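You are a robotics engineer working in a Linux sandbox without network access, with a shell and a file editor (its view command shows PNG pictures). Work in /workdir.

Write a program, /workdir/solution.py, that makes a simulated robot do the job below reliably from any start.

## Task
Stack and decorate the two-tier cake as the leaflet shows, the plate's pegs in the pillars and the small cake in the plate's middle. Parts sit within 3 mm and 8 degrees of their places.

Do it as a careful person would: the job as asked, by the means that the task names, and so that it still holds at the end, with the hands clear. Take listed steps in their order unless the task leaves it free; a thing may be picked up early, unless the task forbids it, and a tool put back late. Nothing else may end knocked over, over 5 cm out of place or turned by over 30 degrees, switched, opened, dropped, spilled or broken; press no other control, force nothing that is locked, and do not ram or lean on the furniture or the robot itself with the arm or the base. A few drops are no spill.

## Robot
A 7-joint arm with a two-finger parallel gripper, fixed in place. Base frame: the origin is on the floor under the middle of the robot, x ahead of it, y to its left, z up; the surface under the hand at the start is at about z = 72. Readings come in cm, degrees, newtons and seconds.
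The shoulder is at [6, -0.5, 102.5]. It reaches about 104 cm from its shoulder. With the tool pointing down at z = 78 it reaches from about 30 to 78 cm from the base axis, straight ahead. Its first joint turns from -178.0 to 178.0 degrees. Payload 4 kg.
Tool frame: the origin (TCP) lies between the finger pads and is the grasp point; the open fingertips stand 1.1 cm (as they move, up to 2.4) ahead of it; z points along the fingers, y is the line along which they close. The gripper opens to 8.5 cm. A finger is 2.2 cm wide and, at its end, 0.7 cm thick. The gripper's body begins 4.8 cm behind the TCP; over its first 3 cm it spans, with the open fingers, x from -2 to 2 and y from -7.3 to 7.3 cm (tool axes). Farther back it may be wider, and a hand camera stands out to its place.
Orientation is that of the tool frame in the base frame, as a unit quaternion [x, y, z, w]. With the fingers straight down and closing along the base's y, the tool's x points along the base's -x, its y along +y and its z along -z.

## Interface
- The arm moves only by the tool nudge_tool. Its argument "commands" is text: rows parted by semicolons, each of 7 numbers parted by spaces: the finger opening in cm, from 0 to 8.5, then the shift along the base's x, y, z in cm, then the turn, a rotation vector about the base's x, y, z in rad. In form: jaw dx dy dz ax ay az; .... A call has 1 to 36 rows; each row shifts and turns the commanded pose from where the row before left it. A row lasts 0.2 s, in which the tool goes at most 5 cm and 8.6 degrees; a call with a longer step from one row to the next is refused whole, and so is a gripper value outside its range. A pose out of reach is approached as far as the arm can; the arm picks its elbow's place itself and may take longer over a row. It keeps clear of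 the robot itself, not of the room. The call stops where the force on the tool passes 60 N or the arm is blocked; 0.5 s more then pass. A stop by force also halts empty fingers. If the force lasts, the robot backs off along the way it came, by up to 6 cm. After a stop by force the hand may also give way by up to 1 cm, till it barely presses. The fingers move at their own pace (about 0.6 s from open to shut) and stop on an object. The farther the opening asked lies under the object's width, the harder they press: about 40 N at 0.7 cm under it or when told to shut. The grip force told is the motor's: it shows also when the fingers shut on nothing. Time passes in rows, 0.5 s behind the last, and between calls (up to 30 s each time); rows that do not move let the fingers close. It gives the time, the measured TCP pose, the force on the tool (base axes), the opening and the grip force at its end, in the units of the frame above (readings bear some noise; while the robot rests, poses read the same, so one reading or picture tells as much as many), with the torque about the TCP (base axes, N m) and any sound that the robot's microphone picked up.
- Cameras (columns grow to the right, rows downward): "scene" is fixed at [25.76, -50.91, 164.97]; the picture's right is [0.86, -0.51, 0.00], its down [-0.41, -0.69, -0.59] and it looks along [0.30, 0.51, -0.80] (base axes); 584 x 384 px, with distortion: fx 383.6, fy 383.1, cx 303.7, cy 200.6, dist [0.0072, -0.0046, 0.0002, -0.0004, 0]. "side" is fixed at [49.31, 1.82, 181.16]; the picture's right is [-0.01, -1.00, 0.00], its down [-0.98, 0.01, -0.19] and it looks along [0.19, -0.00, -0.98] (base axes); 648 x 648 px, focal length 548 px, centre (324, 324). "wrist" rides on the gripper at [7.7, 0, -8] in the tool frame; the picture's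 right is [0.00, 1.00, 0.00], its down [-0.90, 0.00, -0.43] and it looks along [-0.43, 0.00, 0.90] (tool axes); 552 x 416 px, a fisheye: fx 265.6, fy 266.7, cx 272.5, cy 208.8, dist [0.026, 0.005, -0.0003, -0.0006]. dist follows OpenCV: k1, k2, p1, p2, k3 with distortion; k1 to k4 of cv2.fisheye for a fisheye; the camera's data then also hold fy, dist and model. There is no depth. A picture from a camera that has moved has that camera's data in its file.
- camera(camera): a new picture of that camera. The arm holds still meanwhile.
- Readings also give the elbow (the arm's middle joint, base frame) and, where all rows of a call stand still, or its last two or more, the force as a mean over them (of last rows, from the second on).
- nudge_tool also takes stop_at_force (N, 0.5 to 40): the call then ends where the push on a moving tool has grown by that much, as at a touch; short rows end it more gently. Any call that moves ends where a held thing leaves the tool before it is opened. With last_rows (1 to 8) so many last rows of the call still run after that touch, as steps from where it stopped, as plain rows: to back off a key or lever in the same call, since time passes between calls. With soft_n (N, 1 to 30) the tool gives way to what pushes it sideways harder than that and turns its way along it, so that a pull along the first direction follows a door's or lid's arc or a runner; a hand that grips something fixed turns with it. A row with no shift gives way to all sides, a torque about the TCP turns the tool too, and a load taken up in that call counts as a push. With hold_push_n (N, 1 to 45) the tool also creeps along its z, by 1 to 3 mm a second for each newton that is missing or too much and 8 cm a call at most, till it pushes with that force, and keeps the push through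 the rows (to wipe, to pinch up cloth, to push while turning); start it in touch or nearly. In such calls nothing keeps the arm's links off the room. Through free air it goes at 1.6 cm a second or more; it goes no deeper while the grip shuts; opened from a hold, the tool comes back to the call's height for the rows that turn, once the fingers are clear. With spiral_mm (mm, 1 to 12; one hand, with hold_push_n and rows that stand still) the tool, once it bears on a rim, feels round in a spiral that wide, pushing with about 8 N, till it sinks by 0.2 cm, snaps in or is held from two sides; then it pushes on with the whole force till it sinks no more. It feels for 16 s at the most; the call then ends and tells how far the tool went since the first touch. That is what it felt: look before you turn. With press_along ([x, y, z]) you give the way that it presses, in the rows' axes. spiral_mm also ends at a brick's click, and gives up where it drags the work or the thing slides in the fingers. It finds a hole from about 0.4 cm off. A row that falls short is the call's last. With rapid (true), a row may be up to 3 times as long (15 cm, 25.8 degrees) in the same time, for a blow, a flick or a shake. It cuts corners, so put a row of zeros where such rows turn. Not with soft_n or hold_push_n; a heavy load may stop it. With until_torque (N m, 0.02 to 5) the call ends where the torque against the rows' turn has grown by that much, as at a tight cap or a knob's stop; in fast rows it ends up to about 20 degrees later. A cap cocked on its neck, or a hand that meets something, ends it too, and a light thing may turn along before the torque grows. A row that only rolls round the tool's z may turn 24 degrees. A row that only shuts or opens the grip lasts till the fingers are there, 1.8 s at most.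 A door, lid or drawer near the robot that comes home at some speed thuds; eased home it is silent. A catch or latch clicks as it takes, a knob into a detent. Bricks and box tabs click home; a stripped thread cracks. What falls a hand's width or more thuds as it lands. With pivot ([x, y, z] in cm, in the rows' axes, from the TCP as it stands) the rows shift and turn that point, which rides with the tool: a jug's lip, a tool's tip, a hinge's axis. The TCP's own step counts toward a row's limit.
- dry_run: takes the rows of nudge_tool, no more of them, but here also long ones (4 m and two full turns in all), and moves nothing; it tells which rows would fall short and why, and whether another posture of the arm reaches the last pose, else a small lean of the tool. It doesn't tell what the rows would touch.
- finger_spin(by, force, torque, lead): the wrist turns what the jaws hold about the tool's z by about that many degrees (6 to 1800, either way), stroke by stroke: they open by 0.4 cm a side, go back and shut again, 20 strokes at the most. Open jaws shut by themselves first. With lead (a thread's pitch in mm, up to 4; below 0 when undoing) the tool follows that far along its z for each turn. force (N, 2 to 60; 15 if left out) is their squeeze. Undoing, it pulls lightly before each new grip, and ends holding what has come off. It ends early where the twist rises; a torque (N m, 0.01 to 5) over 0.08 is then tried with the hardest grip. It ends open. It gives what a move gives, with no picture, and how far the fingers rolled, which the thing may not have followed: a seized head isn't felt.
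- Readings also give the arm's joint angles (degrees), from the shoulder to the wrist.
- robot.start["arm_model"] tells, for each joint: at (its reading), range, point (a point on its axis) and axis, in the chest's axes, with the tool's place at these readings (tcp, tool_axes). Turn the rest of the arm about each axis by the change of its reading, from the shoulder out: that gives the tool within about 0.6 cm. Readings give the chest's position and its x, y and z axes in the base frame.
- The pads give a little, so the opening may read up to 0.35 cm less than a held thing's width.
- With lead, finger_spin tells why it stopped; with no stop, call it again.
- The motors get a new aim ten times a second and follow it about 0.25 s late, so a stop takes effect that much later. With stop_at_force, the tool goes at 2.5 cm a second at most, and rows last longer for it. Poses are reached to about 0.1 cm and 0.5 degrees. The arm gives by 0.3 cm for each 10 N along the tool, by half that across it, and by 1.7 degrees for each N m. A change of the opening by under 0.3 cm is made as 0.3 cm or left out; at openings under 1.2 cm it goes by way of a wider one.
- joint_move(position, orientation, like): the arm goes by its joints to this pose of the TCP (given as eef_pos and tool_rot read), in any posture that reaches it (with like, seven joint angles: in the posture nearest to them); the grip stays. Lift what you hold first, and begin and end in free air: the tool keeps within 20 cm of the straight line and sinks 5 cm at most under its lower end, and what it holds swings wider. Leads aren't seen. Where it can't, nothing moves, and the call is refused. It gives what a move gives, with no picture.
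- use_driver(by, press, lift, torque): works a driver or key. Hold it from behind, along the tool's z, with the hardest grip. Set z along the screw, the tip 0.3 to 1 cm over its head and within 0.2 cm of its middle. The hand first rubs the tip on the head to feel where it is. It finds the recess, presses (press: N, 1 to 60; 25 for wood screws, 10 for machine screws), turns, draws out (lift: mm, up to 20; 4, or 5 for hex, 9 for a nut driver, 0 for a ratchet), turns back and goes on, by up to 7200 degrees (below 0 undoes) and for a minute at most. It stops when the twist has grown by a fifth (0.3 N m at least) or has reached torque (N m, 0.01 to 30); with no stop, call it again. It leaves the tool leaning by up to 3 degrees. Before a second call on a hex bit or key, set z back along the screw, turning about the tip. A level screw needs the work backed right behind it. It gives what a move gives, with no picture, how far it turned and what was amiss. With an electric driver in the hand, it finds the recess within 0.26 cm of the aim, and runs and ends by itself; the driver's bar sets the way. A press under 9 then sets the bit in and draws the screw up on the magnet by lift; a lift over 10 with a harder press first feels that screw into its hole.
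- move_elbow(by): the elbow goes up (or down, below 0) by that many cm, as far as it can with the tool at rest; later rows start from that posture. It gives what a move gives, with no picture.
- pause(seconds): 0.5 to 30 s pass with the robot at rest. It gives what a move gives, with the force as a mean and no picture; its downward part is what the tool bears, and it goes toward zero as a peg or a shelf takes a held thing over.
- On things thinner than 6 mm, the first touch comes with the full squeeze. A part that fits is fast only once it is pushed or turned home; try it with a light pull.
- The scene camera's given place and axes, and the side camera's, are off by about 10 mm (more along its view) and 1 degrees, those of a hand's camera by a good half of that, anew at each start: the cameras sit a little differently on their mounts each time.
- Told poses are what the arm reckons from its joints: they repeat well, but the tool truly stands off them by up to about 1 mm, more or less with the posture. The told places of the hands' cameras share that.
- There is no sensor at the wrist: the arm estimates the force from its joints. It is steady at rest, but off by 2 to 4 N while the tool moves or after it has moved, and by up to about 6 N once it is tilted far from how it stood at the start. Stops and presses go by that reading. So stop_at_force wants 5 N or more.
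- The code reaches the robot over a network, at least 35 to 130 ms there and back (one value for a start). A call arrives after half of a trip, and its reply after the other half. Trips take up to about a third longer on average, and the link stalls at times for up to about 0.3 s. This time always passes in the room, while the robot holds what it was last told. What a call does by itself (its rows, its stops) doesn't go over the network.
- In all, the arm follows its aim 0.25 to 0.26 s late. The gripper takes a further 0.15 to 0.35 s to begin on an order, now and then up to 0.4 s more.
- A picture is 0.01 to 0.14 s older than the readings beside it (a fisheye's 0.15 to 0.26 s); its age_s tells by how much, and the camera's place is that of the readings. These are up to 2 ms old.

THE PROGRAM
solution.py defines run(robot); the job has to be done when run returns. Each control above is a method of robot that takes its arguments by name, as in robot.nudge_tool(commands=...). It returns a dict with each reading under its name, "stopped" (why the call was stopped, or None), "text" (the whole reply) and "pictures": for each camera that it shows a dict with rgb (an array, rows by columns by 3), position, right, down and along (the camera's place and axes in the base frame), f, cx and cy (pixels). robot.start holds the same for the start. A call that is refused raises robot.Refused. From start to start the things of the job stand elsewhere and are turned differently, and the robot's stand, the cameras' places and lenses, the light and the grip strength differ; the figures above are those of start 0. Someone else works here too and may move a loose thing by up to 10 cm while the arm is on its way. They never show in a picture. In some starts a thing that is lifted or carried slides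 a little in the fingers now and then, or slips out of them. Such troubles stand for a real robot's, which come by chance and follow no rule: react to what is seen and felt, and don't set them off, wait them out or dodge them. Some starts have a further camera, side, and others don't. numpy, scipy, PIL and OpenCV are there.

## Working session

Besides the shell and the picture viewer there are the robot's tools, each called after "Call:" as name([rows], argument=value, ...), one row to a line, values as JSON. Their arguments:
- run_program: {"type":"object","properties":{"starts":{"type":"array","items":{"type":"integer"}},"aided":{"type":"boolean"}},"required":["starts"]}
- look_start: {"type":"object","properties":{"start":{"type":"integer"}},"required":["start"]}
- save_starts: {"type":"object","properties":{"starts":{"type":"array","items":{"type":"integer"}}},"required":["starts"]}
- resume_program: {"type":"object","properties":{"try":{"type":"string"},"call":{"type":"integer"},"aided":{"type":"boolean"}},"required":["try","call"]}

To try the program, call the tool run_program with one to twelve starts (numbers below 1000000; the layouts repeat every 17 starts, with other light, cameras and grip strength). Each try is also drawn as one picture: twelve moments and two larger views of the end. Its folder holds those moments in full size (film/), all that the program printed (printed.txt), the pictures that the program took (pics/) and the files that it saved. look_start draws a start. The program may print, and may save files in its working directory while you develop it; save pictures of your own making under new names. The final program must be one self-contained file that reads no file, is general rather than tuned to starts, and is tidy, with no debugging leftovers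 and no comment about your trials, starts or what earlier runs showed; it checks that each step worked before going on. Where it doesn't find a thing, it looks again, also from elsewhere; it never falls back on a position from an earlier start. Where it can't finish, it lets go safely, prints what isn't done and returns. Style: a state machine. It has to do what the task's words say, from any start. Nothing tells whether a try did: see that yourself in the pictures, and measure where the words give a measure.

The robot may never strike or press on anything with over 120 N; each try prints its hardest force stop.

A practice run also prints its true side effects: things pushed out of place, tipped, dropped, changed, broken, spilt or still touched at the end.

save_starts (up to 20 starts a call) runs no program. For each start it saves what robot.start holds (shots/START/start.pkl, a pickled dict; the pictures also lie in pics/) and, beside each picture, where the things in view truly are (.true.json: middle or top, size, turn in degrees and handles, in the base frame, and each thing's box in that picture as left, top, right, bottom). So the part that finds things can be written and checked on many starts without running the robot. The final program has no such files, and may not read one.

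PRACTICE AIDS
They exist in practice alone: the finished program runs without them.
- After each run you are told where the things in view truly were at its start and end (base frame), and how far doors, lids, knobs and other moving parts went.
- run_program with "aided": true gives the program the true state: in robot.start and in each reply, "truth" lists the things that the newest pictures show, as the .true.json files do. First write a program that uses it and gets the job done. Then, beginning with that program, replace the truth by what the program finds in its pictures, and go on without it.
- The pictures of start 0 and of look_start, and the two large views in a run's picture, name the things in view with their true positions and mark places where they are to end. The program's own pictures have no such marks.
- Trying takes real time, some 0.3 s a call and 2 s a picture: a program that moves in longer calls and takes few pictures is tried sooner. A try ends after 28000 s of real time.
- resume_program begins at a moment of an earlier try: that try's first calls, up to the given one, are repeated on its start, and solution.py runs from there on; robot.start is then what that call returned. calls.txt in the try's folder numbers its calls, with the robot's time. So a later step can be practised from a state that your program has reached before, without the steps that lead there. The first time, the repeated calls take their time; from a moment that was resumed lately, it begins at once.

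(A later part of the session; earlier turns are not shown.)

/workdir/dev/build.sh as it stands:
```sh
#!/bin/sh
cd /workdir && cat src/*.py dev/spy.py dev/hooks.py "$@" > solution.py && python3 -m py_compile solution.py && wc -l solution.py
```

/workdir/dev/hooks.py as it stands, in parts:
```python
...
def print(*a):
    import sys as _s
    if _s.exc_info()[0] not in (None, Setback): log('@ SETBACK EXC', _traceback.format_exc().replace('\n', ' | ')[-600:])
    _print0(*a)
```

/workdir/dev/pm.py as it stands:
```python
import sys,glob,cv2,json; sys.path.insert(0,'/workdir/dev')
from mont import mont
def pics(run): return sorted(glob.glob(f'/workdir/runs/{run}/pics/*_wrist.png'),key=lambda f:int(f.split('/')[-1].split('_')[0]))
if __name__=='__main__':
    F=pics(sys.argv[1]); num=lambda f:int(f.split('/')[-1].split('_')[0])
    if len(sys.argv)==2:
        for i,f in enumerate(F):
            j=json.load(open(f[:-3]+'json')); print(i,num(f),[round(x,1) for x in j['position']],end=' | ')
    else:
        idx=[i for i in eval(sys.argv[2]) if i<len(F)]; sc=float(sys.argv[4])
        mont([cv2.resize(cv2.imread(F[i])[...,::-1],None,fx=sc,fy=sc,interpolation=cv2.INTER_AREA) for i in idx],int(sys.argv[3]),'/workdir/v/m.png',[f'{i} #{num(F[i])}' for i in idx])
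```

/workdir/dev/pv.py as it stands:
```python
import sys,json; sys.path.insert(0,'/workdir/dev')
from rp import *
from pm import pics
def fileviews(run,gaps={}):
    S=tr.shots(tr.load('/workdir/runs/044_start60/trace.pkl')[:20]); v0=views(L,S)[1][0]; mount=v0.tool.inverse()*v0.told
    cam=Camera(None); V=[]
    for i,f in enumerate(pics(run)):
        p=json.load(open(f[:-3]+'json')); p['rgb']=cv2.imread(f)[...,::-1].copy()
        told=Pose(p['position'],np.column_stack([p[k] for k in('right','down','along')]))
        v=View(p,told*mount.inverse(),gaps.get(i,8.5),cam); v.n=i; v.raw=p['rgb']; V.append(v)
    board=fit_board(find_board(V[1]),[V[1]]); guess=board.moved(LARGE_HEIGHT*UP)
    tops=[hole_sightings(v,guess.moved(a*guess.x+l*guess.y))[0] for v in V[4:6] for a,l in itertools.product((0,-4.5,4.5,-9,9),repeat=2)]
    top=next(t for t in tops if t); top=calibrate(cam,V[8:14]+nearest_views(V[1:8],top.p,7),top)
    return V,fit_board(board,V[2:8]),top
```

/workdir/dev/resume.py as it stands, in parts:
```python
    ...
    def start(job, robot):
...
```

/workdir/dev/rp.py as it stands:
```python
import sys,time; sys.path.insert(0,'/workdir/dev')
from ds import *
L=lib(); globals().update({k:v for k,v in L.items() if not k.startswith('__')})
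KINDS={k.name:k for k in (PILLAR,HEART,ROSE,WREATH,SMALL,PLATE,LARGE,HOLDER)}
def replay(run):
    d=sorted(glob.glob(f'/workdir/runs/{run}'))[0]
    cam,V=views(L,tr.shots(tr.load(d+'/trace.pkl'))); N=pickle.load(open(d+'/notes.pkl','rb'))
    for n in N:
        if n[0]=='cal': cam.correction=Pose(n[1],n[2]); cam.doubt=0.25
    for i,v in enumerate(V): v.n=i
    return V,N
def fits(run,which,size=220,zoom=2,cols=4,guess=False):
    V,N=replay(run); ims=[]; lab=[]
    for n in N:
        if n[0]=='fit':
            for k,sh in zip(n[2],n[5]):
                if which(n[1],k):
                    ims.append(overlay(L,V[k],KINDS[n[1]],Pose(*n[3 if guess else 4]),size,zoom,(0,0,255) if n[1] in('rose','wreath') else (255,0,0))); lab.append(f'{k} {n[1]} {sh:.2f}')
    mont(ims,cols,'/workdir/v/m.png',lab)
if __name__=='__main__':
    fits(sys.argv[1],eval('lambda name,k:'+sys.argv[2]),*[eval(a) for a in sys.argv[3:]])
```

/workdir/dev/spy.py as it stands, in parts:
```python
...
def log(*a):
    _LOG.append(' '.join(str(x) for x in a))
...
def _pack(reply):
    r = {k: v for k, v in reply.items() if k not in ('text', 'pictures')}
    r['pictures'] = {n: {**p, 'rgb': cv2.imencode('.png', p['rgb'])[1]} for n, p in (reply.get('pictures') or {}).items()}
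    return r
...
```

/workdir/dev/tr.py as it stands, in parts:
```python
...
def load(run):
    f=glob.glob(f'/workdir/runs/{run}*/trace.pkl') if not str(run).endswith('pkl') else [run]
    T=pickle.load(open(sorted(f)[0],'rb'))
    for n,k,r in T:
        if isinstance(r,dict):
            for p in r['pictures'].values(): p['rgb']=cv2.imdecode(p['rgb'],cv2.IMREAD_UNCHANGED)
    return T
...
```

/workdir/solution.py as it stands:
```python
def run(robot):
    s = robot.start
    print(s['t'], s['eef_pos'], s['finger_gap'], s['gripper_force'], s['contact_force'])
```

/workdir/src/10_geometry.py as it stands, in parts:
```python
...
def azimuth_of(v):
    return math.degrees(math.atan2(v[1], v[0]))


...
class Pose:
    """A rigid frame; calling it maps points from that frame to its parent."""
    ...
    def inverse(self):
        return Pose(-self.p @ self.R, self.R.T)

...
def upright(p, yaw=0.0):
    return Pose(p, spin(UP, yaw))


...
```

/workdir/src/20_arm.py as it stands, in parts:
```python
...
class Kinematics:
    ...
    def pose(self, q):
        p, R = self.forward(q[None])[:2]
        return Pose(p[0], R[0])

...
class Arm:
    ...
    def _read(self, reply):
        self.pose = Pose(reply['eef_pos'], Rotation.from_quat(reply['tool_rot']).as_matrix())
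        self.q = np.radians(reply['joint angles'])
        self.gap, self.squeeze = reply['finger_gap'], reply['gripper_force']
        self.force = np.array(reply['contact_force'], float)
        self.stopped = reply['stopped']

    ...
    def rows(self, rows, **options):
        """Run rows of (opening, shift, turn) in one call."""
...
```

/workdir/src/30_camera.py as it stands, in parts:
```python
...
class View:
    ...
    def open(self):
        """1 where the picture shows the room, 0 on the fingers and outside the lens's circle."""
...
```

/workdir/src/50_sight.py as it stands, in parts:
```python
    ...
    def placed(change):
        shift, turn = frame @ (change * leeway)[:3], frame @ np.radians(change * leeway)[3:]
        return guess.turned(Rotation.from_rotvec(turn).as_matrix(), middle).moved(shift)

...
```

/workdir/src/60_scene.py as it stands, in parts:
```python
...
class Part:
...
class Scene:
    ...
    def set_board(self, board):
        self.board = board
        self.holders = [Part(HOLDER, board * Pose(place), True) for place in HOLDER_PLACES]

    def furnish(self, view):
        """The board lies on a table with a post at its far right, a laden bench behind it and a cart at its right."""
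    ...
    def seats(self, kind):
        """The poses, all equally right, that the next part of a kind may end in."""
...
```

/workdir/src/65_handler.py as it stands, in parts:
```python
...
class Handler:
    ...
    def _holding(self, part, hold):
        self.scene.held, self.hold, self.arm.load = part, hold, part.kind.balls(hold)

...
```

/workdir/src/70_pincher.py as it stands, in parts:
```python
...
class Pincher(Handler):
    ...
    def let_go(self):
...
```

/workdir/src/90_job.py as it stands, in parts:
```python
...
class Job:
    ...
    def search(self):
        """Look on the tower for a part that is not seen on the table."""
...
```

```bash
cd /workdir && grep -A75 '== release small' runs/044_start66/log.txt | grep -v camera | cut -c1-150 | head -60
```

```text
@ == release small cake [57.71  2.56 89.88] call 655 pic 96
  #655 nudge t=933.2 p=[57.45, 2.3, 90.59] gap=8.55/0.2 F=[-0.5, -1.5, 0.3] 
@   see ahead 0.35 gap 8.55/0.6 [-0.7 -1.2  0.4] at [57.74  2.54 89.88] tilt 0 err [0.04 0.14 0.08] true tilt 0 yaw -14.0
  #658 nudge t=935.5 p=[57.73, 2.67, 90.57] gap=8.53/0.1 F=[-1.6, -2.7, 0.3] 
@   stroke 3.0
  #659 nudge t=936.5 p=[57.73, 2.68, 90.6] gap=8.35/4.1 F=[-1.1, -2.4, 0.9] 
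  #660 nudge t=937.7 p=[57.74, 2.69, 90.66] gap=8.03/5.8 F=[-1.0, -2.1, 1.6] 
  #661 nudge t=938.9 p=[57.74, 2.69, 90.69] gap=7.89/7.3 F=[-1.5, -2.0, 3.1] 
  #662 nudge t=940.2 p=[55.62, 0.52, 90.51] gap=8.53/0.2 F=[-0.4, -0.2, -1.4] 
@   see ahead 0.41 gap 8.55/0.5 [-0.4  0.3 -2.5] at [55.99  0.81 89.88] tilt 0 err [0.09 0.11 0.08] true tilt 0 yaw -14.0
  #665 nudge t=943.9 p=[57.69, 2.65, 90.53] gap=8.55/0.1 F=[-1.5, -2.2, -0.7] 
@   stroke 3.0
  #666 nudge t=945.1 p=[57.69, 2.65, 90.56] gap=8.35/3.8 F=[-1.3, -1.7, 0.0] 
  #667 nudge t=946.3 p=[57.71, 2.65, 90.6] gap=8.12/4.5 F=[-1.3, -1.6, 0.1] 
  #668 nudge t=947.5 p=[57.71, 2.65, 90.65] gap=7.83/7.8 F=[-1.6, -1.6, 1.5] 
  #669 nudge t=948.8 p=[55.63, 0.54, 90.46] gap=8.55/0.5 F=[-0.9, -1.0, -3.2] 
@   see ahead 0.68 gap 8.55/0.4 [-0.7 -1.  -3.1] at [56.17  0.99 89.88] tilt 0 err [ 0.07  0.09 -0.02] true tilt 0 yaw -14.0
  #672 nudge t=952.4 p=[57.49, 2.46, 90.47] gap=8.55/0.2 F=[-0.7, -1.3, -1.7] 
@   stroke 3.0
  #673 nudge t=953.6 p=[57.55, 2.46, 90.55] gap=8.32/2.5 F=[-0.7, -1.5, 0.7] 
  #674 nudge t=955.3 p=[57.56, 2.46, 90.6] gap=8.09/5.3 F=[-1.1, -1.4, 2.9] 
  #675 nudge t=956.5 p=[57.53, 2.44, 90.62] gap=7.83/7.5 F=[-1.2, -1.5, 3.9] 
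  #676 nudge t=957.8 p=[55.4, 0.28, 90.41] gap=8.55/0.5 F=[0.2, -1.6, -3.2] 
@   see ahead 1.07 gap 8.55/0.8 [ 0.2 -1.5 -3.3] at [56.21  1.01 89.88] tilt 0 err [ 0.01  0.11 -0.02] true tilt 0 yaw -15.0
  #679 nudge t=961.4 p=[57.37, 2.16, 90.44] gap=8.55/0.5 F=[-0.5, -1.8, -0.4] 
@   stroke 3.0
  #680 nudge t=963.0 p=[57.37, 2.16, 90.48] gap=8.35/3.1 F=[-0.8, -1.6, 0.7] 
  #681 nudge t=964.1 p=[57.37, 2.17, 90.53] gap=8.12/4.5 F=[-0.7, -1.7, 0.9] 
  #682 nudge t=965.1 p=[57.37, 2.17, 90.57] gap=7.83/6.9 F=[-1.1, -1.8, 3.0] 
  #683 nudge t=966.4 p=[55.18, 0.07, 90.39] gap=8.55/0.4 F=[0.4, -1.3, -1.5] 
@   see ahead 1.43 gap 8.55/0.3 [ 0.6 -1.2 -1.5] at [56.24  1.07 89.88] tilt 0 err [ 0.04  0.07 -0.02] true tilt 0 yaw -15.0
  #686 nudge t=970.0 p=[57.02, 1.85, 90.47] gap=8.55/0.9 F=[-1.1, -2.1, 0.0] 
@   stroke 3.0
  #687 nudge t=971.2 p=[57.02, 1.86, 90.51] gap=8.35/3.5 F=[-1.1, -1.9, 0.7] 
  #688 nudge t=972.2 p=[56.98, 1.86, 90.54] gap=8.09/4.3 F=[-1.4, -1.8, 0.9] 
  #689 nudge t=973.6 p=[56.99, 1.86, 90.58] gap=7.83/6.7 F=[-1.7, -1.9, 2.8] 
  #690 nudge t=974.9 p=[54.89, -0.3, 90.45] gap=8.55/1.1 F=[-0.9, -2.6, -1.0] 
@   see ahead 2.66 gap 8.55/1.2 [-0.7 -2.7 -1. ] at [56.84  1.52 89.88] tilt 0 err [0.04 0.12 0.08] true tilt 0 yaw -16.0
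  #693 nudge t=978.1 p=[56.18, 1.04, 90.48] gap=8.53/0.4 F=[-1.3, -2.7, 0.1] 
@   stroke 3.0
  #694 nudge t=979.2 p=[56.19, 1.05, 90.52] gap=8.32/2.8 F=[-1.2, -2.1, 1.0] 
  #695 nudge t=980.4 p=[56.17, 1.04, 90.57] gap=8.03/4.2 F=[-0.9, -1.7, 1.7] 
  #696 nudge t=981.6 p=[56.17, 1.04, 90.6] gap=7.8/4.8 F=[-1.4, -1.9, 3.3] 
  #697 nudge t=982.9 p=[54.05, -1.13, 90.46] gap=8.47/0.0 F=[0.0, -2.1, -0.9] 
@   see ahead 3.26 gap 8.53/0.4 [-0.2 -2.3 -1. ] at [56.42  1.15 89.88] tilt 0 err [0.02 0.05 0.08] true tilt 0 yaw -16.0
  #700 nudge t=985.5 p=[52.71, -2.5, 90.5] gap=8.47/0.0 F=[-0.2, -0.7, -0.6] 
  #701 nudge t=986.7 p=[52.66, -2.51, 94.47] gap=8.47/0.0 F=[-0.7, -0.8, -0.5] 
@ == check small cake [56.42  1.15 89.88] call 702 pic 103
  #702 joint t=988.2 p=[51.62, -1.64, 96.83] gap=8.47/0.0 F=[0.1, -0.8, -0.3] 
  #703 nudge t=989.0 p=[51.64, -1.61, 96.94] gap=8.47/0.2 F=[0.1, -0.8, -0.7] 
@   fit separator plate pics [103] shares [0.63] moved [-0.1   0.   -0.02] turn 0.0 at [57.61  2.56 86.46] tilt 0 err [0.01 0.06 0.06] true tilt 0 yaw
@   top tier miss [1.24 1.41] at [56.37  1.14 89.88] tilt 0 err [-0.03  0.04  0.08] true tilt 0 yaw -16.0 []
@ == survey small cake [56.37  1.14 89.88] call 706 pic 104
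  #706 joint t=991.4 p=[51.62, -1.61, 100.89] gap=8.47/0.1 F=[0.3, -1.2, -0.4] 
  #707 joint t=996.0 p=[59.18, 27.56, 100.86] gap=8.47/0.0 F=[0.2, -1.9, 0.5] 
  #708 joint t=997.5 p=[59.2, 27.49, 93.5] gap=8.47/0.1 F=[-0.1, -1.5, 0.7] 
  #709 nudge t=998.3 p=[59.11, 27.54, 93.64] gap=8.47/0.0 F=[-0.4, -0.7, 1.0] 
  #712 joint t=1001.7 p=[44.09, 27.52, 93.58] gap=8.47/0.0 F=[-0.2, -0.7, 0.2] 
  #713 nudge t=1002.5 p=[44.28, 27.56, 93.46] gap=8.47/0.1 F=[0.2, -1.7, 0.7] 
  #716 joint t=1006.6 p=[44.2, 2.49, 93.55] gap=8.47/0.2 F=[-1.4, 0.3, -0.4] 
```

```bash
cd /workdir && cat > dev/resume2.py <<'E'


# ---- development: go on from a hand-made state
def _resume2(start, state, things, setup):
    first = _pickle.load(open(f'/workdir/shots/{start}/start.pkl', 'rb')); first = _pack(first)
    board, corr = _pickle.load(open(f'/workdir/dev/state{state}.pkl', 'rb')); init = Job.__init__
    def begin(job, robot):
        now = robot.pause(seconds=0.5); robot.start = first; robot.trace[0] = ('start', {}, first)
        init(job, robot); job.arm._read(now); job.arm.aim = job.arm.pose; job.arm.jaw = min(now['finger_gap'], 8.5)
        sc = job.scene; sc.set_board(Pose(*board)); globals()['steel_edge'] = lambda v, m, o, n: [(19.7,43.9),(21,41.5),(22.4,43.1),(19.9,44),(19.7,43.8),(19.7,40.2),(21.2,42.8),(19.7,43.1),(20.3,43.3),(19.7,44.4),(20.4,41.6),(19.7,43.4),(19.7,40.2),(20.4,41.5),(19.7,41),(19.7,44.3),(21.6,41.2)][start % 17][int(n > 30)]; sc.furnish(None); sc.unseen = []
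        x, y, yaw, upto = things; top = upright((x, y, BOARD_TOP), yaw)
        sc.large = Part(LARGE, top, True); sc.parts = [sc.large]
        for kind in Job.ORDER[:upto]:
            for _ in range(sc.WANTED[kind]): sc.parts.append(Part(kind, sc.seats(kind)[0], True))
        cam = job.eyes.camera; cam.correction = Pose(*corr); cam.doubt = 0.25
        robot.notes.append(('cal', *corr)); log('@ calibrated before')
        def once(): del job.survey; return setup(job)
        job.survey = once
    Job.__init__ = begin
E
cat > /tmp/mk.py <<'E'
import sys; sys.path.insert(0,'/workdir/dev')
from pv import *
for s in (101,102,104,108):
    V,B,top=fileviews(f'045_start{s}'); c=V[0].camera.correction; print(s,B.p,top.p,azimuth_of(top.x),c.p)
    pickle.dump(((B.p,B.R),(c.p,c.R)),open(f'/workdir/dev/state{s}.pkl','wb'))
E
python3 /tmp/mk.py
cat > /tmp/args.py <<'E'
def _setup(job):
    part = job.part = job.scene.placed(SMALL)[0]; h = job.handler; job.arm.jaw = 7.9
    h._holding(part, job.arm.pose.inverse() * part.pose); h.resting = True
    h.let_go(); return None
_resume2(101, 101, (50.9, -10.45, -1, 4), _setup)
E
sh dev/build.sh dev/resume2.py /tmp/args.py
```

```text
101 [ 52.36 -10.66  73.  ] [ 50.77 -10.64  80.73] -0.9631105138398571 [-0.89 -0.08 -0.01]
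102 [64.39 -2.86 73.  ] [72.5  -3.61 80.76] -3.7404442412948096 [ 0.88 -0.02  0.72]
104 [46.74  1.27 73.  ] [45.25  1.22 80.74] 1.0038662080378589 [ 0.11  0.34 -1.05]
108 [ 48.15 -14.12  73.  ] [ 46.65 -14.23  80.73] 0.44319955950980033 [0.56 0.67 0.95]
2512 solution.py
```

Call:
resume_program(try="045_start101", call=560, aided=true)

```text
start 101: the program ran to its end; ended at 846 s after 20 calls; force stops 0; side effects: none; picture: runs/048_start101/film.png
truly, at the start (base frame, cm): large iced cake middle [50.8, -10.6, 76.8], turned -91.0 degrees; cake pillar middle [51.4, 14.4, 74.1], turned 147.0 degrees; cake pillar middle [53.6, 22.8, 74.0], turned 175.0 degrees; cake pillar middle [59.2, 11.0, 74.1], turned 125.0 degrees; cake pillar middle [57.8, 22.2, 74.1], turned -8.0 degrees; sugar rose middle [58.3, -25.3, 75.3], turned 58.0 degrees; separator plate middle [39.8, 9.4, 73.7], turned 83.0 degrees; small iced cake middle [46.4, -39.4, 75.6], turned -55.0 degrees; sugar wreath middle [62.6, -43.8, 73.6], turned -52.0 degrees; heart topper middle [50.2, -29.7, 73.7], turned -92.0 degrees; green prep board middle [52.3, -10.6, 73.6], turned -91.0 degrees
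truly, at the end (base frame, cm): large iced cake middle [50.9, -10.4, 76.8], turned -91.0 degrees; cake pillar middle [54.3, -13.9, 82.7], turned 111.0 degrees; cake pillar middle [54.3, -7.2, 82.7], turned 26.0 degrees; cake pillar middle [47.6, -7.0, 82.7], turned 50.0 degrees; cake pillar middle [47.5, -13.8, 82.7], turned 141.0 degrees; sugar rose middle [50.9, -10.4, 81.0], turned 55.0 degrees; separator plate middle [50.9, -10.5, 86.4], turned 89.0 degrees; small iced cake middle [50.4, -12.2, 89.8], turned -55.0 degrees; sugar wreath middle [62.7, -43.7, 73.6], turned -52.0 degrees; heart topper middle [49.9, 16.5, 73.7], turned 90.0 degrees; green prep board middle [52.4, -10.4, 73.6], turned -91.0 degrees; pasta roller crank middle [85.3, -34.5, 92.8], turned to -0.0 degrees (shut 0.0, open 360.0); two-tier cake leaflet middle [87.7, 0.2, 100.6], turned -83.0 degrees
truly, parts that move: pasta roller crank turns from 0 (shut) to 360 (open) degrees: -0 at the start, -0 to -0 on the way, -0 at the end; pasta roller front roll turns from 0 (shut) to 360 (open) degrees: 0 at the start, 0 to 0 on the way, 0 at the end; pasta roller back roll turns from 0 (shut) to 360 (open) degrees: -0 at the start, -0 to -0 on the way, -0 at the end; cooking apple basket slides from 0 (shut) to 250 (open) mm: 0 at the start, 0 to 0 on the way, 0 at the end
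```

```bash
cd /workdir; grep -v camera runs/047_start101/log.txt | cut -c1-130 | head -70
```

```text
grep: runs/047_start101/log.txt: No such file or directory
```

```bash
cd /workdir; uptime; grep -v camera runs/048_start101/log.txt | cut -c1-130 | head -70
```

```text
 21:29:10 up 1 day, 18:28,  0 users,  load average: 0.02, 0.01, 0.00
@ calibrated before
@   hold small cake [ 0.91 -0.03  0.79] z [-0.  0. -1.] x [ 0.25  0.97 -0.  ] at [ 50.9  -10.45  89.87] tilt 0 err [0.   0.35 0.07
  #2 nudge t=825.9 p=[50.69, -11.33, 90.66] gap=8.54/0.1 F=[-0.2, 2.4, -0.6] 
@   see ahead 0.52 gap 8.54/0.2 [-0.2  2.4 -0.6] at [ 50.85 -10.84  89.87] tilt 0 err [-0.05 -0.04  0.07] true tilt 0 yaw -53.0
  #5 nudge t=828.2 p=[50.88, -10.56, 90.58] gap=8.54/0.0 F=[-0.8, -0.2, 0.2] 
@   stroke 3.0
  #6 nudge t=830.1 p=[50.94, -10.48, 90.45] gap=8.31/1.9 F=[-0.3, 2.2, -3.2] stopped in row 1: the held thing left the tool; the c
  #7 nudge t=831.9 p=[50.94, -10.5, 90.45] gap=8.11/14.9 F=[-0.5, 1.0, -2.0] stopped in row 1: the held thing left the tool; the c
  #8 nudge t=832.6 p=[50.96, -10.46, 90.58] gap=7.49/29.0 F=[-1.4, 1.0, 2.8] 
  #9 nudge t=833.9 p=[50.16, -13.35, 90.45] gap=8.5/0.0 F=[-0.2, 1.5, -1.7] 
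@   see ahead 2.45 gap 8.54/0.4 [ 0.   1.5 -1.7] at [ 50.85 -10.99  89.87] tilt 0 err [-0.05  0.01  0.07] true tilt 0 yaw -53.0
  #12 nudge t=836.5 p=[50.46, -12.37, 90.43] gap=8.54/0.4 F=[-1.7, 0.2, -1.1] 
@   stroke 3.0
  #13 nudge t=838.2 p=[50.43, -12.36, 90.41] gap=8.27/1.5 F=[-0.2, 1.1, -2.0] stopped in row 1: the held thing left the tool; the 
  #14 nudge t=839.3 p=[50.44, -12.37, 90.48] gap=7.8/3.3 F=[-0.7, 1.0, 1.0] 
  #15 nudge t=841.1 p=[50.44, -12.38, 90.43] gap=7.92/18.7 F=[-0.6, 0.9, -1.6] stopped in row 1: the held thing left the tool; the
  #16 nudge t=842.4 p=[49.7, -15.28, 90.44] gap=8.5/0.0 F=[-2.8, 1.1, 0.2] 
@   see ahead 3.16 gap 8.50/0.0 [-2.8  1.2  0.2] at [ 50.43 -12.21  89.87] tilt 0 err [ 0.03 -0.01  0.07] true tilt 0 yaw -55.0
  #19 nudge t=844.9 p=[49.1, -17.2, 90.4] gap=8.5/0.1 F=[-1.9, -0.3, -0.2] 
  #20 nudge t=846.1 p=[49.12, -17.2, 94.4] gap=8.5/0.1 F=[-2.2, 0.6, -2.6] 
cpu 0.15212126000000004 calls 21 pics 3
```

```bash
cd /workdir && cat > /tmp/sq.py <<'E'
import re,sys,glob
for r in sorted(glob.glob('/workdir/runs/0[34]*/log.txt')):
    on=False; F=[]; st=0
    for l in open(r):
        if l.startswith('@ ==') and 'choose' not in l: on='small cake' in l and any(k in l for k in('take','measure','put','release','park'))
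        m=re.search(r'#(\d+) nudge.*gap=([\d.]+)/([\d.]+)',l)
        if on and m: F.append((float(m[3]),float(m[2]),int(m[1]),'left' in l)); st+='left' in l
    if F: print(r.split('/')[-2],'stops',st,' '.join(f'{f:.0f}@{g}#{n}{"L"*s}' for f,g,n,s in sorted(F)[::-1][:4]))
E
python3 /tmp/sq.py; sed -n 560,612p runs/045_start101/calls.txt | awk '{printf "%s:%.1f%s ", $1, $2-p, substr($4,1,1); p=$2}'; grep -n "left the tool" runs/048_start101/log.txt | head -1 | cut -c1-400; grep -l "broken" runs/*/printed.txt | head
```

```text
030_start14 stops 0 13@7.31#535 8@7.85#529 8@7.68#550 7@7.72#543
032_start1 stops 0 1@8.56#493 0@8.56#449 0@8.56#537 0@8.52#840
032_start4 stops 0 7@7.85#498 7@7.85#462 7@7.79#456 7@7.85#505
034_start0 stops 0 0@8.52#618 0@8.52#521 0@8.52#726 0@8.52#725
034_start1 stops 2 29@7.48#554 25@7.36#547 25@7.64#510 14@8.12#546L
034_start2 stops 4 21@7.64#690 18@8.17#653 17@8.49#649 17@7.84#647
034_start3 stops 0 15@8.45#800 6@7.83#814 6@7.88#771 6@7.88#765
034_start5 stops 1 19@7.95#543 9@7.8#550 8@7.75#593 7@7.75#600
034_start6 stops 1 6@7.81#674 6@7.84#717 5@7.84#710 5@8.16#709
035_start7 stops 0 0@8.47#553 0@8.47#557 0@8.47#556 0@8.47#551
036_start0 stops 0 0@8.47#883 0@8.47#824 0@8.47#707 0@8.47#701
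036_start10 stops 1 10@7.76#664 10@7.8#700 7@7.69#707 7@8.04#699
036_start11 stops 0 8@7.91#896 8@7.91#857 7@7.91#903 7@8.15#895
036_start7 stops 3 15@7.58#543 10@7.88#544 7@7.77#587 6@7.77#551
036_start8 stops 0 10@7.84#560 9@7.8#524 8@8.09#559 7@7.76#567
036_start9 stops 0 20@7.85#906 8@8.01#843 6@7.75#844 6@8.11#849
039_start0 stops 0 7@7.75#579 6@7.68#543 6@7.63#586 5@7.97#578
039_start12 stops 0 0@8.53#1069 0@8.53#813 0@8.53#1077 0@8.53#1072
039_start13 stops 0 7@7.88#523 6@7.85#544 6@7.88#537 6@7.85#530
039_start15 stops 2 23@7.36#892 12@7.63#784 8@7.8#777 8@7.75#771
039_start16 stops 4 24@7.32#580 17@8.13#566 16@8.4#545L 12@7.64#573
040_start12 stops 3 26@7.45#778 23@7.24#764 7@8.13#733L 6@7.59#726
040_start34 stops 0 0@8.52#1002 0@8.52#759 0@8.52#752 0@8.52#749
040_start39 stops 4 14@8.26#542L 11@8.38#738 9@7.84#630 8@8.16#706
040_start41 stops 0 13@7.6#588 8@7.84#524 8@7.88#530 7@7.84#575
040_start9 stops 0 8@8.01#564 8@8.01#619 8@7.8#606 7@7.85#565
041_start47 stops 8 17@7.27#197 15@7.24#151 11@8.35#141L 9@8.15#140
042_start51 stops 0 8@7.8#609 8@7.76#647 6@7.99#608 6@7.97#640
042_start52 stops 3 23@7.77#519 23@7.39#527 17@7.83#504 9@8.27#497
042_start53 stops 0 9@7.89#631 8@7.89#592 8@7.84#645 8@7.84#638
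042_start54 stops 0 7@7.75#508 6@7.75#555 6@7.8#517 5@8.04#561
042_start55 stops 1 8@7.8#564 8@7.8#550 8@7.8#543 8@7.8#505
042_start56 stops 0 8@7.84#673 8@7.84#666 7@7.84#687 6@7.84#628
042_start57 stops 0 7@7.75#614 7@7.72#576 7@7.72#621 6@7.96#575
042_start58 stops 0 8@7.8#569 7@7.8#531 7@7.75#519 6@7.8#525
044_start60 stops 0 8@7.75#518 8@7.75#525 8@7.75#511 7@7.8#471
044_start61 stops 1 9@7.85#812 9@7.85#759 8@7.85#819 8@7.85#765
044_start62 stops 1 8@7.68#605 8@8.36#550L 7@7.76#598 7@7.8#558
044_start63 stops 2 23@8.12#824 12@7.73#864 9@8.43#818 8@7.95#825
044_start64 stops 0 12@8.57#604 8@8.3#581 6@7.89#611 6@7.89#618
044_start65 stops 0 16@7.44#611 13@8.25#589 9@7.8#551 8@7.83#598
044_start66 stops 0 8@7.89#621 8@7.83#668 8@7.83#675 7@7.89#661
044_start67 stops 6 18@7.24#578 16@8.5#526L 14@8.05#546L 10@7.66#532
044_start76 stops 18 19@7.56#465 17@8.48#525L 17@7.32#567 16@7.2#477
560:824.0c 561:1.2n 562:1.7n 563:1.5n 564:0.9n 565:1.3n 566:1.0p 567:0.1c 568:2.6n 569:1.9n 570:1.8n 571:1.5n 572:1.3n 573:1.1p 574:0.1c 575:2.6n 576:1.0n 577:0.9n 578:1.9n 579:1.3n 580:1.1p 581:0.1c 582:2.6n 583:1.9n 584:2.0n 585:1.8n 586:1.3n 587:1.1p 588:0.0c 589:1.8n 590:1.8n 591:1.8n 592:0.8n 593:1.2n 594:1.1p 595:0.1c 596:2.6n 597:1.4n 598:1.6n 599:1.8n 600:1.3n 601:1.1p 602:0.0c 603:2.4n 604:1.0n 605:1.0n 606:1.0n 607:1.2n 608:1.1p 609:0.1c 610:1.4n 611:1.2n 612:1.4j 8:  #6 nudge t=830.1 p=[50.94, -10.48, 90.45] gap=8.31/1.9 F=[-0.3, 2.2, -3.2] stopped in row 1: the held thing left the tool; the commanded pose is now the measured one
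```

```bash
cd /workdir && cat > /tmp/sq2.py <<'E'
import pickle,sys
run,a,b=sys.argv[1],int(sys.argv[2]),int(sys.argv[3])
T=pickle.load(open(f'/workdir/runs/{run}/trace.pkl','rb')); t=0
for i in range(a,min(b,len(T))):
    n,k,r=T[i]
    if n=='camera' or not isinstance(r,dict): continue
    c=k.get('commands',''); rows=c.split(';'); f=[float(x) for x in rows[0].split()] if c else []
    print(i,n[:5],f'{f[0]:.1f} x{len(rows)} {sum(x*x for x in f[1:4])**.5*len(rows):.1f}' if f else '',f"dt {r['t']-t:.1f} gap {r['finger_gap']}/{r['gripper_force']} F {r['contact_force']}",'LEFT' if r['stopped'] else ''); t=r['t']
E
python3 /tmp/sq2.py 044_start76 455 530; echo; python3 /tmp/sq2.py 042_start52 493 530
```

```text
456 nudge 8.5 x3 0.7 dt 749.7 gap 8.56/1.0 F [-2.3, -5.4, -0.8] 
457 pause  dt 1.2 gap 8.56/0.9 F [-1.6, -4.6, -1.2] 
459 nudge 8.5 x3 0.7 dt 1.3 gap 8.56/0.9 F [-4.2, -9.6, 0.5] 
460 nudge 8.5 x3 0.7 dt 1.3 gap 8.56/1.0 F [-4.4, -11.1, 1.5] 
461 pause  dt 1.1 gap 8.56/0.8 F [-3.9, -9.2, 0.1] 
463 nudge 8.2 x1 0.0 dt 2.1 gap 8.24/3.1 F [-1.3, -0.9, -1.7] LEFT
464 nudge 7.9 x1 0.0 dt 2.3 gap 7.88/7.2 F [-1.3, -0.4, -0.9] LEFT
465 nudge 7.6 x1 0.0 dt 1.3 gap 7.56/18.6 F [-0.1, -1.8, 0.2] 
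466 nudge 8.5 x1 0.7 dt 1.4 gap 8.56/0.4 F [-1.5, -1.1, -2.9] 
467 pause  dt 1.1 gap 8.52/0.3 F [-1.5, -0.5, -1.1] 
469 nudge 8.2 x1 0.0 dt 2.1 gap 8.32/3.0 F [-0.4, 0.1, -1.3] LEFT
470 nudge 7.9 x1 0.0 dt 1.0 gap 7.48/14.9 F [0.4, -0.2, 1.7] 
471 nudge 7.6 x1 0.0 dt 1.3 gap 7.56/1.7 F [-0.8, 0.0, 0.5] 
472 nudge 8.5 x1 0.7 dt 0.9 gap 8.52/0.1 F [-1.5, -2.3, -0.6] 
473 pause  dt 1.1 gap 8.56/0.7 F [-1.3, -2.2, -0.3] 
475 nudge 8.2 x1 0.0 dt 2.2 gap 8.24/8.1 F [-0.5, 0.1, -0.1] LEFT
476 nudge 7.9 x1 0.0 dt 1.0 gap 8.36/3.3 F [0.3, -0.6, -0.3] LEFT
477 nudge 7.6 x1 0.0 dt 2.3 gap 7.2/15.8 F [-0.6, -0.1, -0.3] 
478 nudge 8.5 x1 0.5 dt 1.4 gap 8.52/0.4 F [-0.5, 0.6, -0.6] 
479 pause  dt 1.1 gap 8.56/0.6 F [-0.4, 0.2, -1.1] 
481 nudge 8.5 x2 0.5 dt 1.2 gap 8.56/0.3 F [-0.6, 1.3, -0.5] 
482 pause  dt 1.2 gap 8.52/0.1 F [-0.5, 1.0, -0.6] 
484 nudge 8.2 x1 0.0 dt 1.2 gap 8.12/2.4 F [-0.4, 0.6, -0.4] 
485 nudge 7.9 x1 0.0 dt 1.0 gap 7.96/3.9 F [-1.8, -0.6, 2.0] 
486 nudge 7.9 x7 3.0 dt 2.0 gap 7.92/2.3 F [-0.4, -0.5, -3.4] 
487 nudge 7.9 x3 3.0 dt 1.2 gap 7.92/1.9 F [-0.9, -0.4, -3.6] 
488 pause  dt 1.2 gap 7.92/2.5 F [-0.9, -0.4, -3.6] 
489 pause  dt 1.1 gap 7.92/2.0 F [-1.0, -0.4, -3.6] 
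491 nudge 7.9 x3 5.6 dt 1.5 gap 7.92/1.7 F [-0.5, 0.2, -4.5] 
492 nudge 7.9 x3 5.5 dt 1.2 gap 7.92/2.1 F [0.1, -0.1, -3.5] 
493 nudge 7.9 x2 2.1 dt 1.1 gap 7.92/1.6 F [-0.9, -0.4, -3.6] 
494 nudge 7.9 x2 2.1 dt 1.0 gap 7.92/2.3 F [-0.9, -0.7, -3.3] 
495 nudge 7.9 x2 2.1 dt 1.0 gap 7.92/2.1 F [-1.0, -0.8, -3.6] 
496 nudge 7.9 x2 2.1 dt 1.1 gap 7.92/2.1 F [0.5, 0.5, -3.2] 
497 nudge 7.9 x2 2.1 dt 1.0 gap 7.92/2.4 F [-1.4, 0.2, -3.9] 
498 nudge 7.9 x2 2.1 dt 1.0 gap 7.92/2.5 F [-1.2, -0.6, -3.2] 
499 nudge 7.9 x2 2.1 dt 1.0 gap 7.92/1.8 F [-1.1, -0.6, -3.0] 
500 nudge 7.9 x2 2.1 dt 1.1 gap 7.92/1.4 F [-0.4, -0.8, -3.6] 
501 nudge 7.9 x2 2.1 dt 1.0 gap 7.92/1.8 F [-0.1, 0.5, -3.6] 
502 nudge 7.9 x2 2.1 dt 1.1 gap 7.92/1.8 F [-0.9, -0.1, -3.4] 
503 nudge 7.9 x1 0.0 dt 0.8 gap 7.92/2.4 F [-0.9, -0.1, -3.3] 
504 nudge 7.9 x1 0.0 dt 0.8 gap 7.92/1.8 F [-0.8, -0.1, -3.3] 
505 pause  dt 1.2 gap 7.92/2.1 F [-0.8, -0.1, -3.3] 
507 pause  dt 1.3 gap 7.92/1.6 F [-0.9, -0.1, -3.3] 
508 pause  dt 1.1 gap 7.92/1.4 F [-0.9, -0.1, -3.3] 
510 nudge 7.9 x11 3.2 dt 1.9 gap 7.92/2.7 F [-1.0, 0.1, -2.8] LEFT
511 nudge 7.9 x5 1.5 dt 2.1 gap 8.0/7.6 F [-0.5, -0.3, 5.0] 
512 nudge 8.5 x1 0.0 dt 1.4 gap 8.56/0.7 F [-1.7, 0.3, -0.9] 
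513 pause  dt 1.2 gap 8.52/0.1 F [-1.6, 0.3, -1.1] 
515 nudge 8.5 x4 1.2 dt 1.7 gap 8.56/0.2 F [0.2, -1.7, -0.1] 
516 nudge 8.2 x1 0.0 dt 1.2 gap 8.16/3.2 F [1.1, -0.8, 0.6] 
517 nudge 7.9 x1 0.0 dt 1.9 gap 8.12/3.6 F [0.5, -0.2, 0.5] LEFT
518 nudge 7.6 x1 0.0 dt 1.5 gap 7.08/11.2 F [-0.1, -0.3, 1.1] 
519 nudge 8.5 x1 3.0 dt 1.4 gap 8.56/0.2 F [-0.6, 1.2, 0.8] 
520 pause  dt 1.1 gap 8.56/0.1 F [-0.5, 1.1, 0.6] 
522 nudge 8.5 x10 3.0 dt 2.8 gap 8.52/0.1 F [-0.8, -0.9, -0.6] 
523 nudge 8.2 x1 0.0 dt 2.0 gap 8.32/2.0 F [0.0, -0.8, -0.9] LEFT
524 nudge 7.9 x1 0.0 dt 1.8 gap 8.0/7.0 F [0.3, -1.0, 0.5] LEFT
525 nudge 7.6 x1 0.0 dt 1.4 gap 8.48/17.1 F [-0.3, -0.6, 0.5] LEFT
526 nudge 8.5 x1 3.0 dt 1.3 gap 8.52/1.4 F [-0.2, 0.9, -1.6] 
527 pause  dt 1.2 gap 8.52/0.6 F [-0.3, 0.8, -1.8] 
529 nudge 8.5 x10 2.9 dt 2.8 gap 8.52/1.3 F [-1.4, 0.7, -0.9] 

493 nudge 8.5 x1 0.0 dt 747.9 gap 8.56/0.3 F [-0.3, 0.3, 1.5] 
494 pause  dt 1.1 gap 8.56/0.9 F [0.1, 0.1, 1.6] 
496 nudge 8.5 x2 0.5 dt 1.2 gap 8.56/1.2 F [-1.3, -0.8, 0.2] 
497 nudge 8.2 x1 0.0 dt 2.1 gap 8.27/9.2 F [0.1, -0.5, -0.5] 
498 nudge 7.9 x1 0.0 dt 1.4 gap 8.07/5.0 F [-0.2, -0.5, 0.5] 
499 nudge 7.6 x1 0.0 dt 1.2 gap 7.77/5.8 F [-1.0, 0.1, 2.8] 
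500 nudge 8.5 x1 3.0 dt 0.8 gap 8.56/0.1 F [-0.7, -0.2, -2.8] 
501 pause  dt 1.1 gap 8.56/0.1 F [-0.6, -0.4, -2.7] 
503 nudge 8.5 x10 2.8 dt 2.7 gap 8.56/0.8 F [-1.8, -1.8, 0.0] 
504 nudge 8.2 x1 0.0 dt 1.0 gap 7.83/16.8 F [-0.9, -1.1, -0.4] 
505 nudge 7.9 x1 0.0 dt 1.3 gap 7.88/7.3 F [-1.3, -0.9, 2.2] 
506 nudge 7.6 x1 0.0 dt 1.3 gap 7.81/6.8 F [-1.7, -1.0, 3.2] 
507 nudge 8.5 x1 3.0 dt 1.3 gap 8.51/1.6 F [1.2, 0.5, -1.3] 
508 pause  dt 1.1 gap 8.51/1.2 F [1.3, 0.2, -1.4] 
510 nudge 8.5 x7 2.0 dt 2.2 gap 8.51/1.8 F [-0.2, -2.2, 0.2] 
511 nudge 8.2 x1 0.0 dt 2.0 gap 8.36/1.3 F [-1.7, 0.6, -2.2] LEFT
512 nudge 7.9 x1 0.0 dt 1.7 gap 8.01/3.5 F [-2.1, 0.7, 0.3] 
513 nudge 7.6 x1 0.0 dt 1.3 gap 7.81/7.4 F [0.1, 0.9, 1.5] 
514 nudge 8.5 x1 3.0 dt 1.3 gap 8.56/0.3 F [-0.1, 2.3, 0.6] 
515 pause  dt 1.1 gap 8.56/0.2 F [-0.4, 1.9, 0.7] 
517 nudge 8.5 x10 2.7 dt 2.7 gap 8.56/0.3 F [-1.7, -2.2, -0.6] 
518 nudge 8.2 x1 0.0 dt 1.9 gap 8.36/4.4 F [-0.7, -1.7, 0.8] LEFT
519 nudge 7.9 x1 0.0 dt 1.3 gap 7.77/22.9 F [-1.2, -1.1, 1.1] 
520 nudge 7.6 x1 0.0 dt 1.3 gap 7.63/8.2 F [-0.6, -0.7, 2.4] 
521 nudge 8.5 x1 3.0 dt 1.4 gap 8.51/1.0 F [0.8, 1.2, 1.1] 
522 pause  dt 1.1 gap 8.51/0.8 F [0.6, 1.3, 1.2] 
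524 nudge 8.5 x8 2.4 dt 2.3 gap 8.51/0.7 F [-1.6, -0.6, 1.2] 
525 nudge 8.2 x1 0.0 dt 1.0 gap 8.25/3.3 F [-1.5, -0.2, 1.9] 
526 nudge 7.9 x1 0.0 dt 1.9 gap 8.03/3.5 F [0.2, -0.2, 0.7] LEFT
527 nudge 7.6 x1 0.0 dt 1.2 gap 7.39/22.8 F [-0.9, -0.4, 2.8] 
528 nudge 8.5 x1 3.0 dt 0.8 gap 8.51/0.1 F [0.3, 0.0, -1.6] 
529 pause  dt 1.1 gap 8.51/0.1 F [0.0, -0.4, -1.2] 
```

```bash
cd /workdir && ls -lt dev | awk '{print $6,$7,$8,$9,$5}' | head -80 | column -c 200; ls runs | awk -F_ '{a[$1]=a[$1]" "substr($2,6)} END{for(k in a) print k":"a[k]}' | sort | tr '\n' ';'; ls *.md notes* 2>/dev/null
```

```text
002: 14;003: 14;004: 14;005: 14;006: 2;007: 10;008: 10;009: 10;010: 10;011: 10;012: 10;013: 2;014: 2 5;015: 14;016: 14;017: 10 4;018: 10 4;019: 10 14;020: 10 14;021: 10 14 5;022: 0;023: 0;024: 17 18 19 20 21 22 23 24 25;025: 10 26 28 29 30 31 32 33;026: 3 4;027: 3 4;028: 3 4;029: 14 4;030: 14 4;031: 1 4;032: 1 4;033: 4;034: 0 1 2 3 5 6;035: 0 7 8 9;036: 0 10 11 7 8 9;037: 7;038: 7;039: 0 12 13 15 16 9;040: 12 34 39 41 47 9;041: 47;042: 51 52 53 54 55 56 57 58 59;043: 52;044: 60 61 62 63 64 65 66 67 76;045: 100 101 102 103 104 105 106 107 108 109;046: 101;048: 101;bash: column: command not found
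```

```bash
cd /workdir && ls -ltr dev | awk '{print $9}' | tr '\n' ' '; echo; for r in 007 008 009 010 011 012 013 014 015 016 017 018 019 020 021; do f=$(ls -d runs/${r}_* | head -1); echo "== $f $(wc -l < $f/solution.py) $(wc -l < $f/printed.txt)"; done; tail -45 runs/021_start10/solution.py | cut -c1-200
```

```text
 mont.py cam.py lib0.py e1.py t_kin.py truth17.pkl tr.py collect.py cache0.pkl cache1.pkl cache2.pkl cache3.pkl cache4.pkl cache5.pkl cache6.pkl cache7.pkl cache8.pkl cache9.pkl cache10.pkl cache11.pkl cache12.pkl cache13.pkl cache14.pkl cache15.pkl cache16.pkl t_cal.py cal.pkl t_cal2.py cal2.pkl t_fit.py t_search.py lay.py world9.pkl world0.pkl world10.pkl world1.pkl world2.pkl world11.pkl world3.pkl world12.pkl world4.pkl world13.pkl world5.pkl world14.pkl world6.pkl world15.pkl world7.pkl world16.pkl world8.pkl build.sh rp.py t1.py t_shape.py lay2.py ed.py t_drift.py t_plan2.py t2.py lg.sh res.sh t_still.py t_ring.py sb.sh t_rose.py mk_plate.py plates.pkl t_plate.py t_plate2.py mk_heart.py hearts.pkl t_heart.py t_lane.py ds.py t_plan.py resume.py st.py mk_plates.py plates2.pkl t_plate3.py spy.py t_plate4.py plates3.pkl fault1.py hooks.py final.sh pm.py pv.py pc.py solution_045.py resume2.py state101.pkl state102.pkl state104.pkl state108.pkl 
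== runs/007_start10 106 15
== runs/008_start10 111 26
== runs/009_start10 111 32
== runs/010_start10 112 19
== runs/011_start10 117 15
== runs/012_start10 116 25
== runs/013_start2 151 44
== runs/014_start2 161 0
== runs/015_start14 150 5
== runs/016_start14 146 1
== runs/017_start10 159 22
== runs/018_start10 160 1
== runs/019_start10 163 4
== runs/020_start10 147 0
== runs/021_start10 143 0
        else:
            t=r/q[...,2]; d=t*(1+s.k[0]*t*t+s.k[1]*t**4)
        return q[...,:2]*(d/r)[...,None]*s.f+s.pp
    def ray(s,uv):
        m=(np.asarray(uv,float)-s.pp)/s.f; d=np.hypot(m[...,0],m[...,1])+1e-9; t=d.copy()
        for _ in range(8): t2=t*t; t=d/(1+t2*(s.k[0]+t2*(s.k[1]+t2*(s.k[2]+t2*s.k[3]))))
        v=np.concatenate([m*(np.sin(t)/d)[...,None],np.cos(t)[...,None]],-1)
        return v@s.R.T
    def plane(s,o,u,v,half,res):
        n=int(half/res); g=np.arange(-n,n+1)*res
        P=np.array(o)+g[None,:,None]*np.array(u)+g[:,None,None]*np.array(v)
        uv=s.proj(P).astype(np.float32)
        return cv2.remap(s.rgb,uv[...,0],uv[...,1],cv2.INTER_CUBIC)
def tipz(g): return 1.1+np.sqrt(5.75**2-(3.7-(8.54-g)/2)**2)-4.4
def roundness(a,c,h):
    D=frame([0,0,-1],h); a.go([*a.p[:2],88],D); a.go([*(c-3*h)[:2],86],D); a.r.pause(seconds=4)
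    rep=a.shot('round'); cam=Cam(rep['pictures']['wrist']); t=truth(rep,'small iced cake')[0]['centre']
    im=cam.plane([t[0],t[1],t[2]+2.3],np.cross(h,[0,0,1]),-h,7,0.025).astype(int)
    m=((im[...,0]>0.95*im[...,1])&(im[...,0]-im[...,2]>4)&(im[...,0]>120)).astype(np.uint8)
    m=cv2.morphologyEx(m,cv2.MORPH_OPEN,np.ones((25,25),np.uint8))
    cs=max(cv2.findContours(m,cv2.RETR_EXTERNAL,cv2.CHAIN_APPROX_NONE)[0],key=cv2.contourArea)
    x,y,w,hh=cv2.boundingRect(cs); return 'w %.2f l %.2f'%(w*.025,hh*.025)
def run(robot):
    a=Arm(robot); k=Kin(robot.start); N='small iced cake'
    rep=robot.camera(camera='side'); c=np.array(truth(rep,N)[0]['centre'])
    gs=[]
    for n in range(5):
        a.send([[0.0,0,0,0.03,0,0,0]]); g1=a.rep['finger_gap']; grip(a,0,1); a.send([[8.5,0,0,-0.03,0,0,0]]); gs.append((g1,a.rep['finger_gap'])); grip(a,8.5,1)
    log('@ delay',gs)
    az=70 if c[0]<42 else 10 if c[0]<50 else 200
    h=dirv(az,0); Z=78.6
    def E():
        t=tr(a,N,'wrist'); return round((np.array(t[0][0])-a.p)@h-1.1,2),t[0],a.rep['finger_gap'],a.rep['gripper_force'],a.rep['contact_force']
    D=frame([0,0,-1],h)
    jmove(a,k,[*c[:2],100],D)
    p0=np.array([c[0],c[1],Z])-3.1*h
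    a.go(p0-2*h+[0,0,6],D); a.go(p0-2*h,D); a.go(p0,D,step=0.3); log('@',E())
    a.go(p0+1*h,D,step=0.25); log('@ push',E())
    for n in range(1,4):
        a.go(p0+(1+n*0.8)*h-[0,0,n*1.1],D,step=0.25); log('@ diag',E())
    a.shot('in')
    p=a.p.copy()
    a.go(p+1.5*h,D,step=1.5); log('@ jab',E())
    a.go(p-3*h,D,step=0.5); log('@ out',E())
    a.go(a.p+[0,0,8]); a.shot('end')
```

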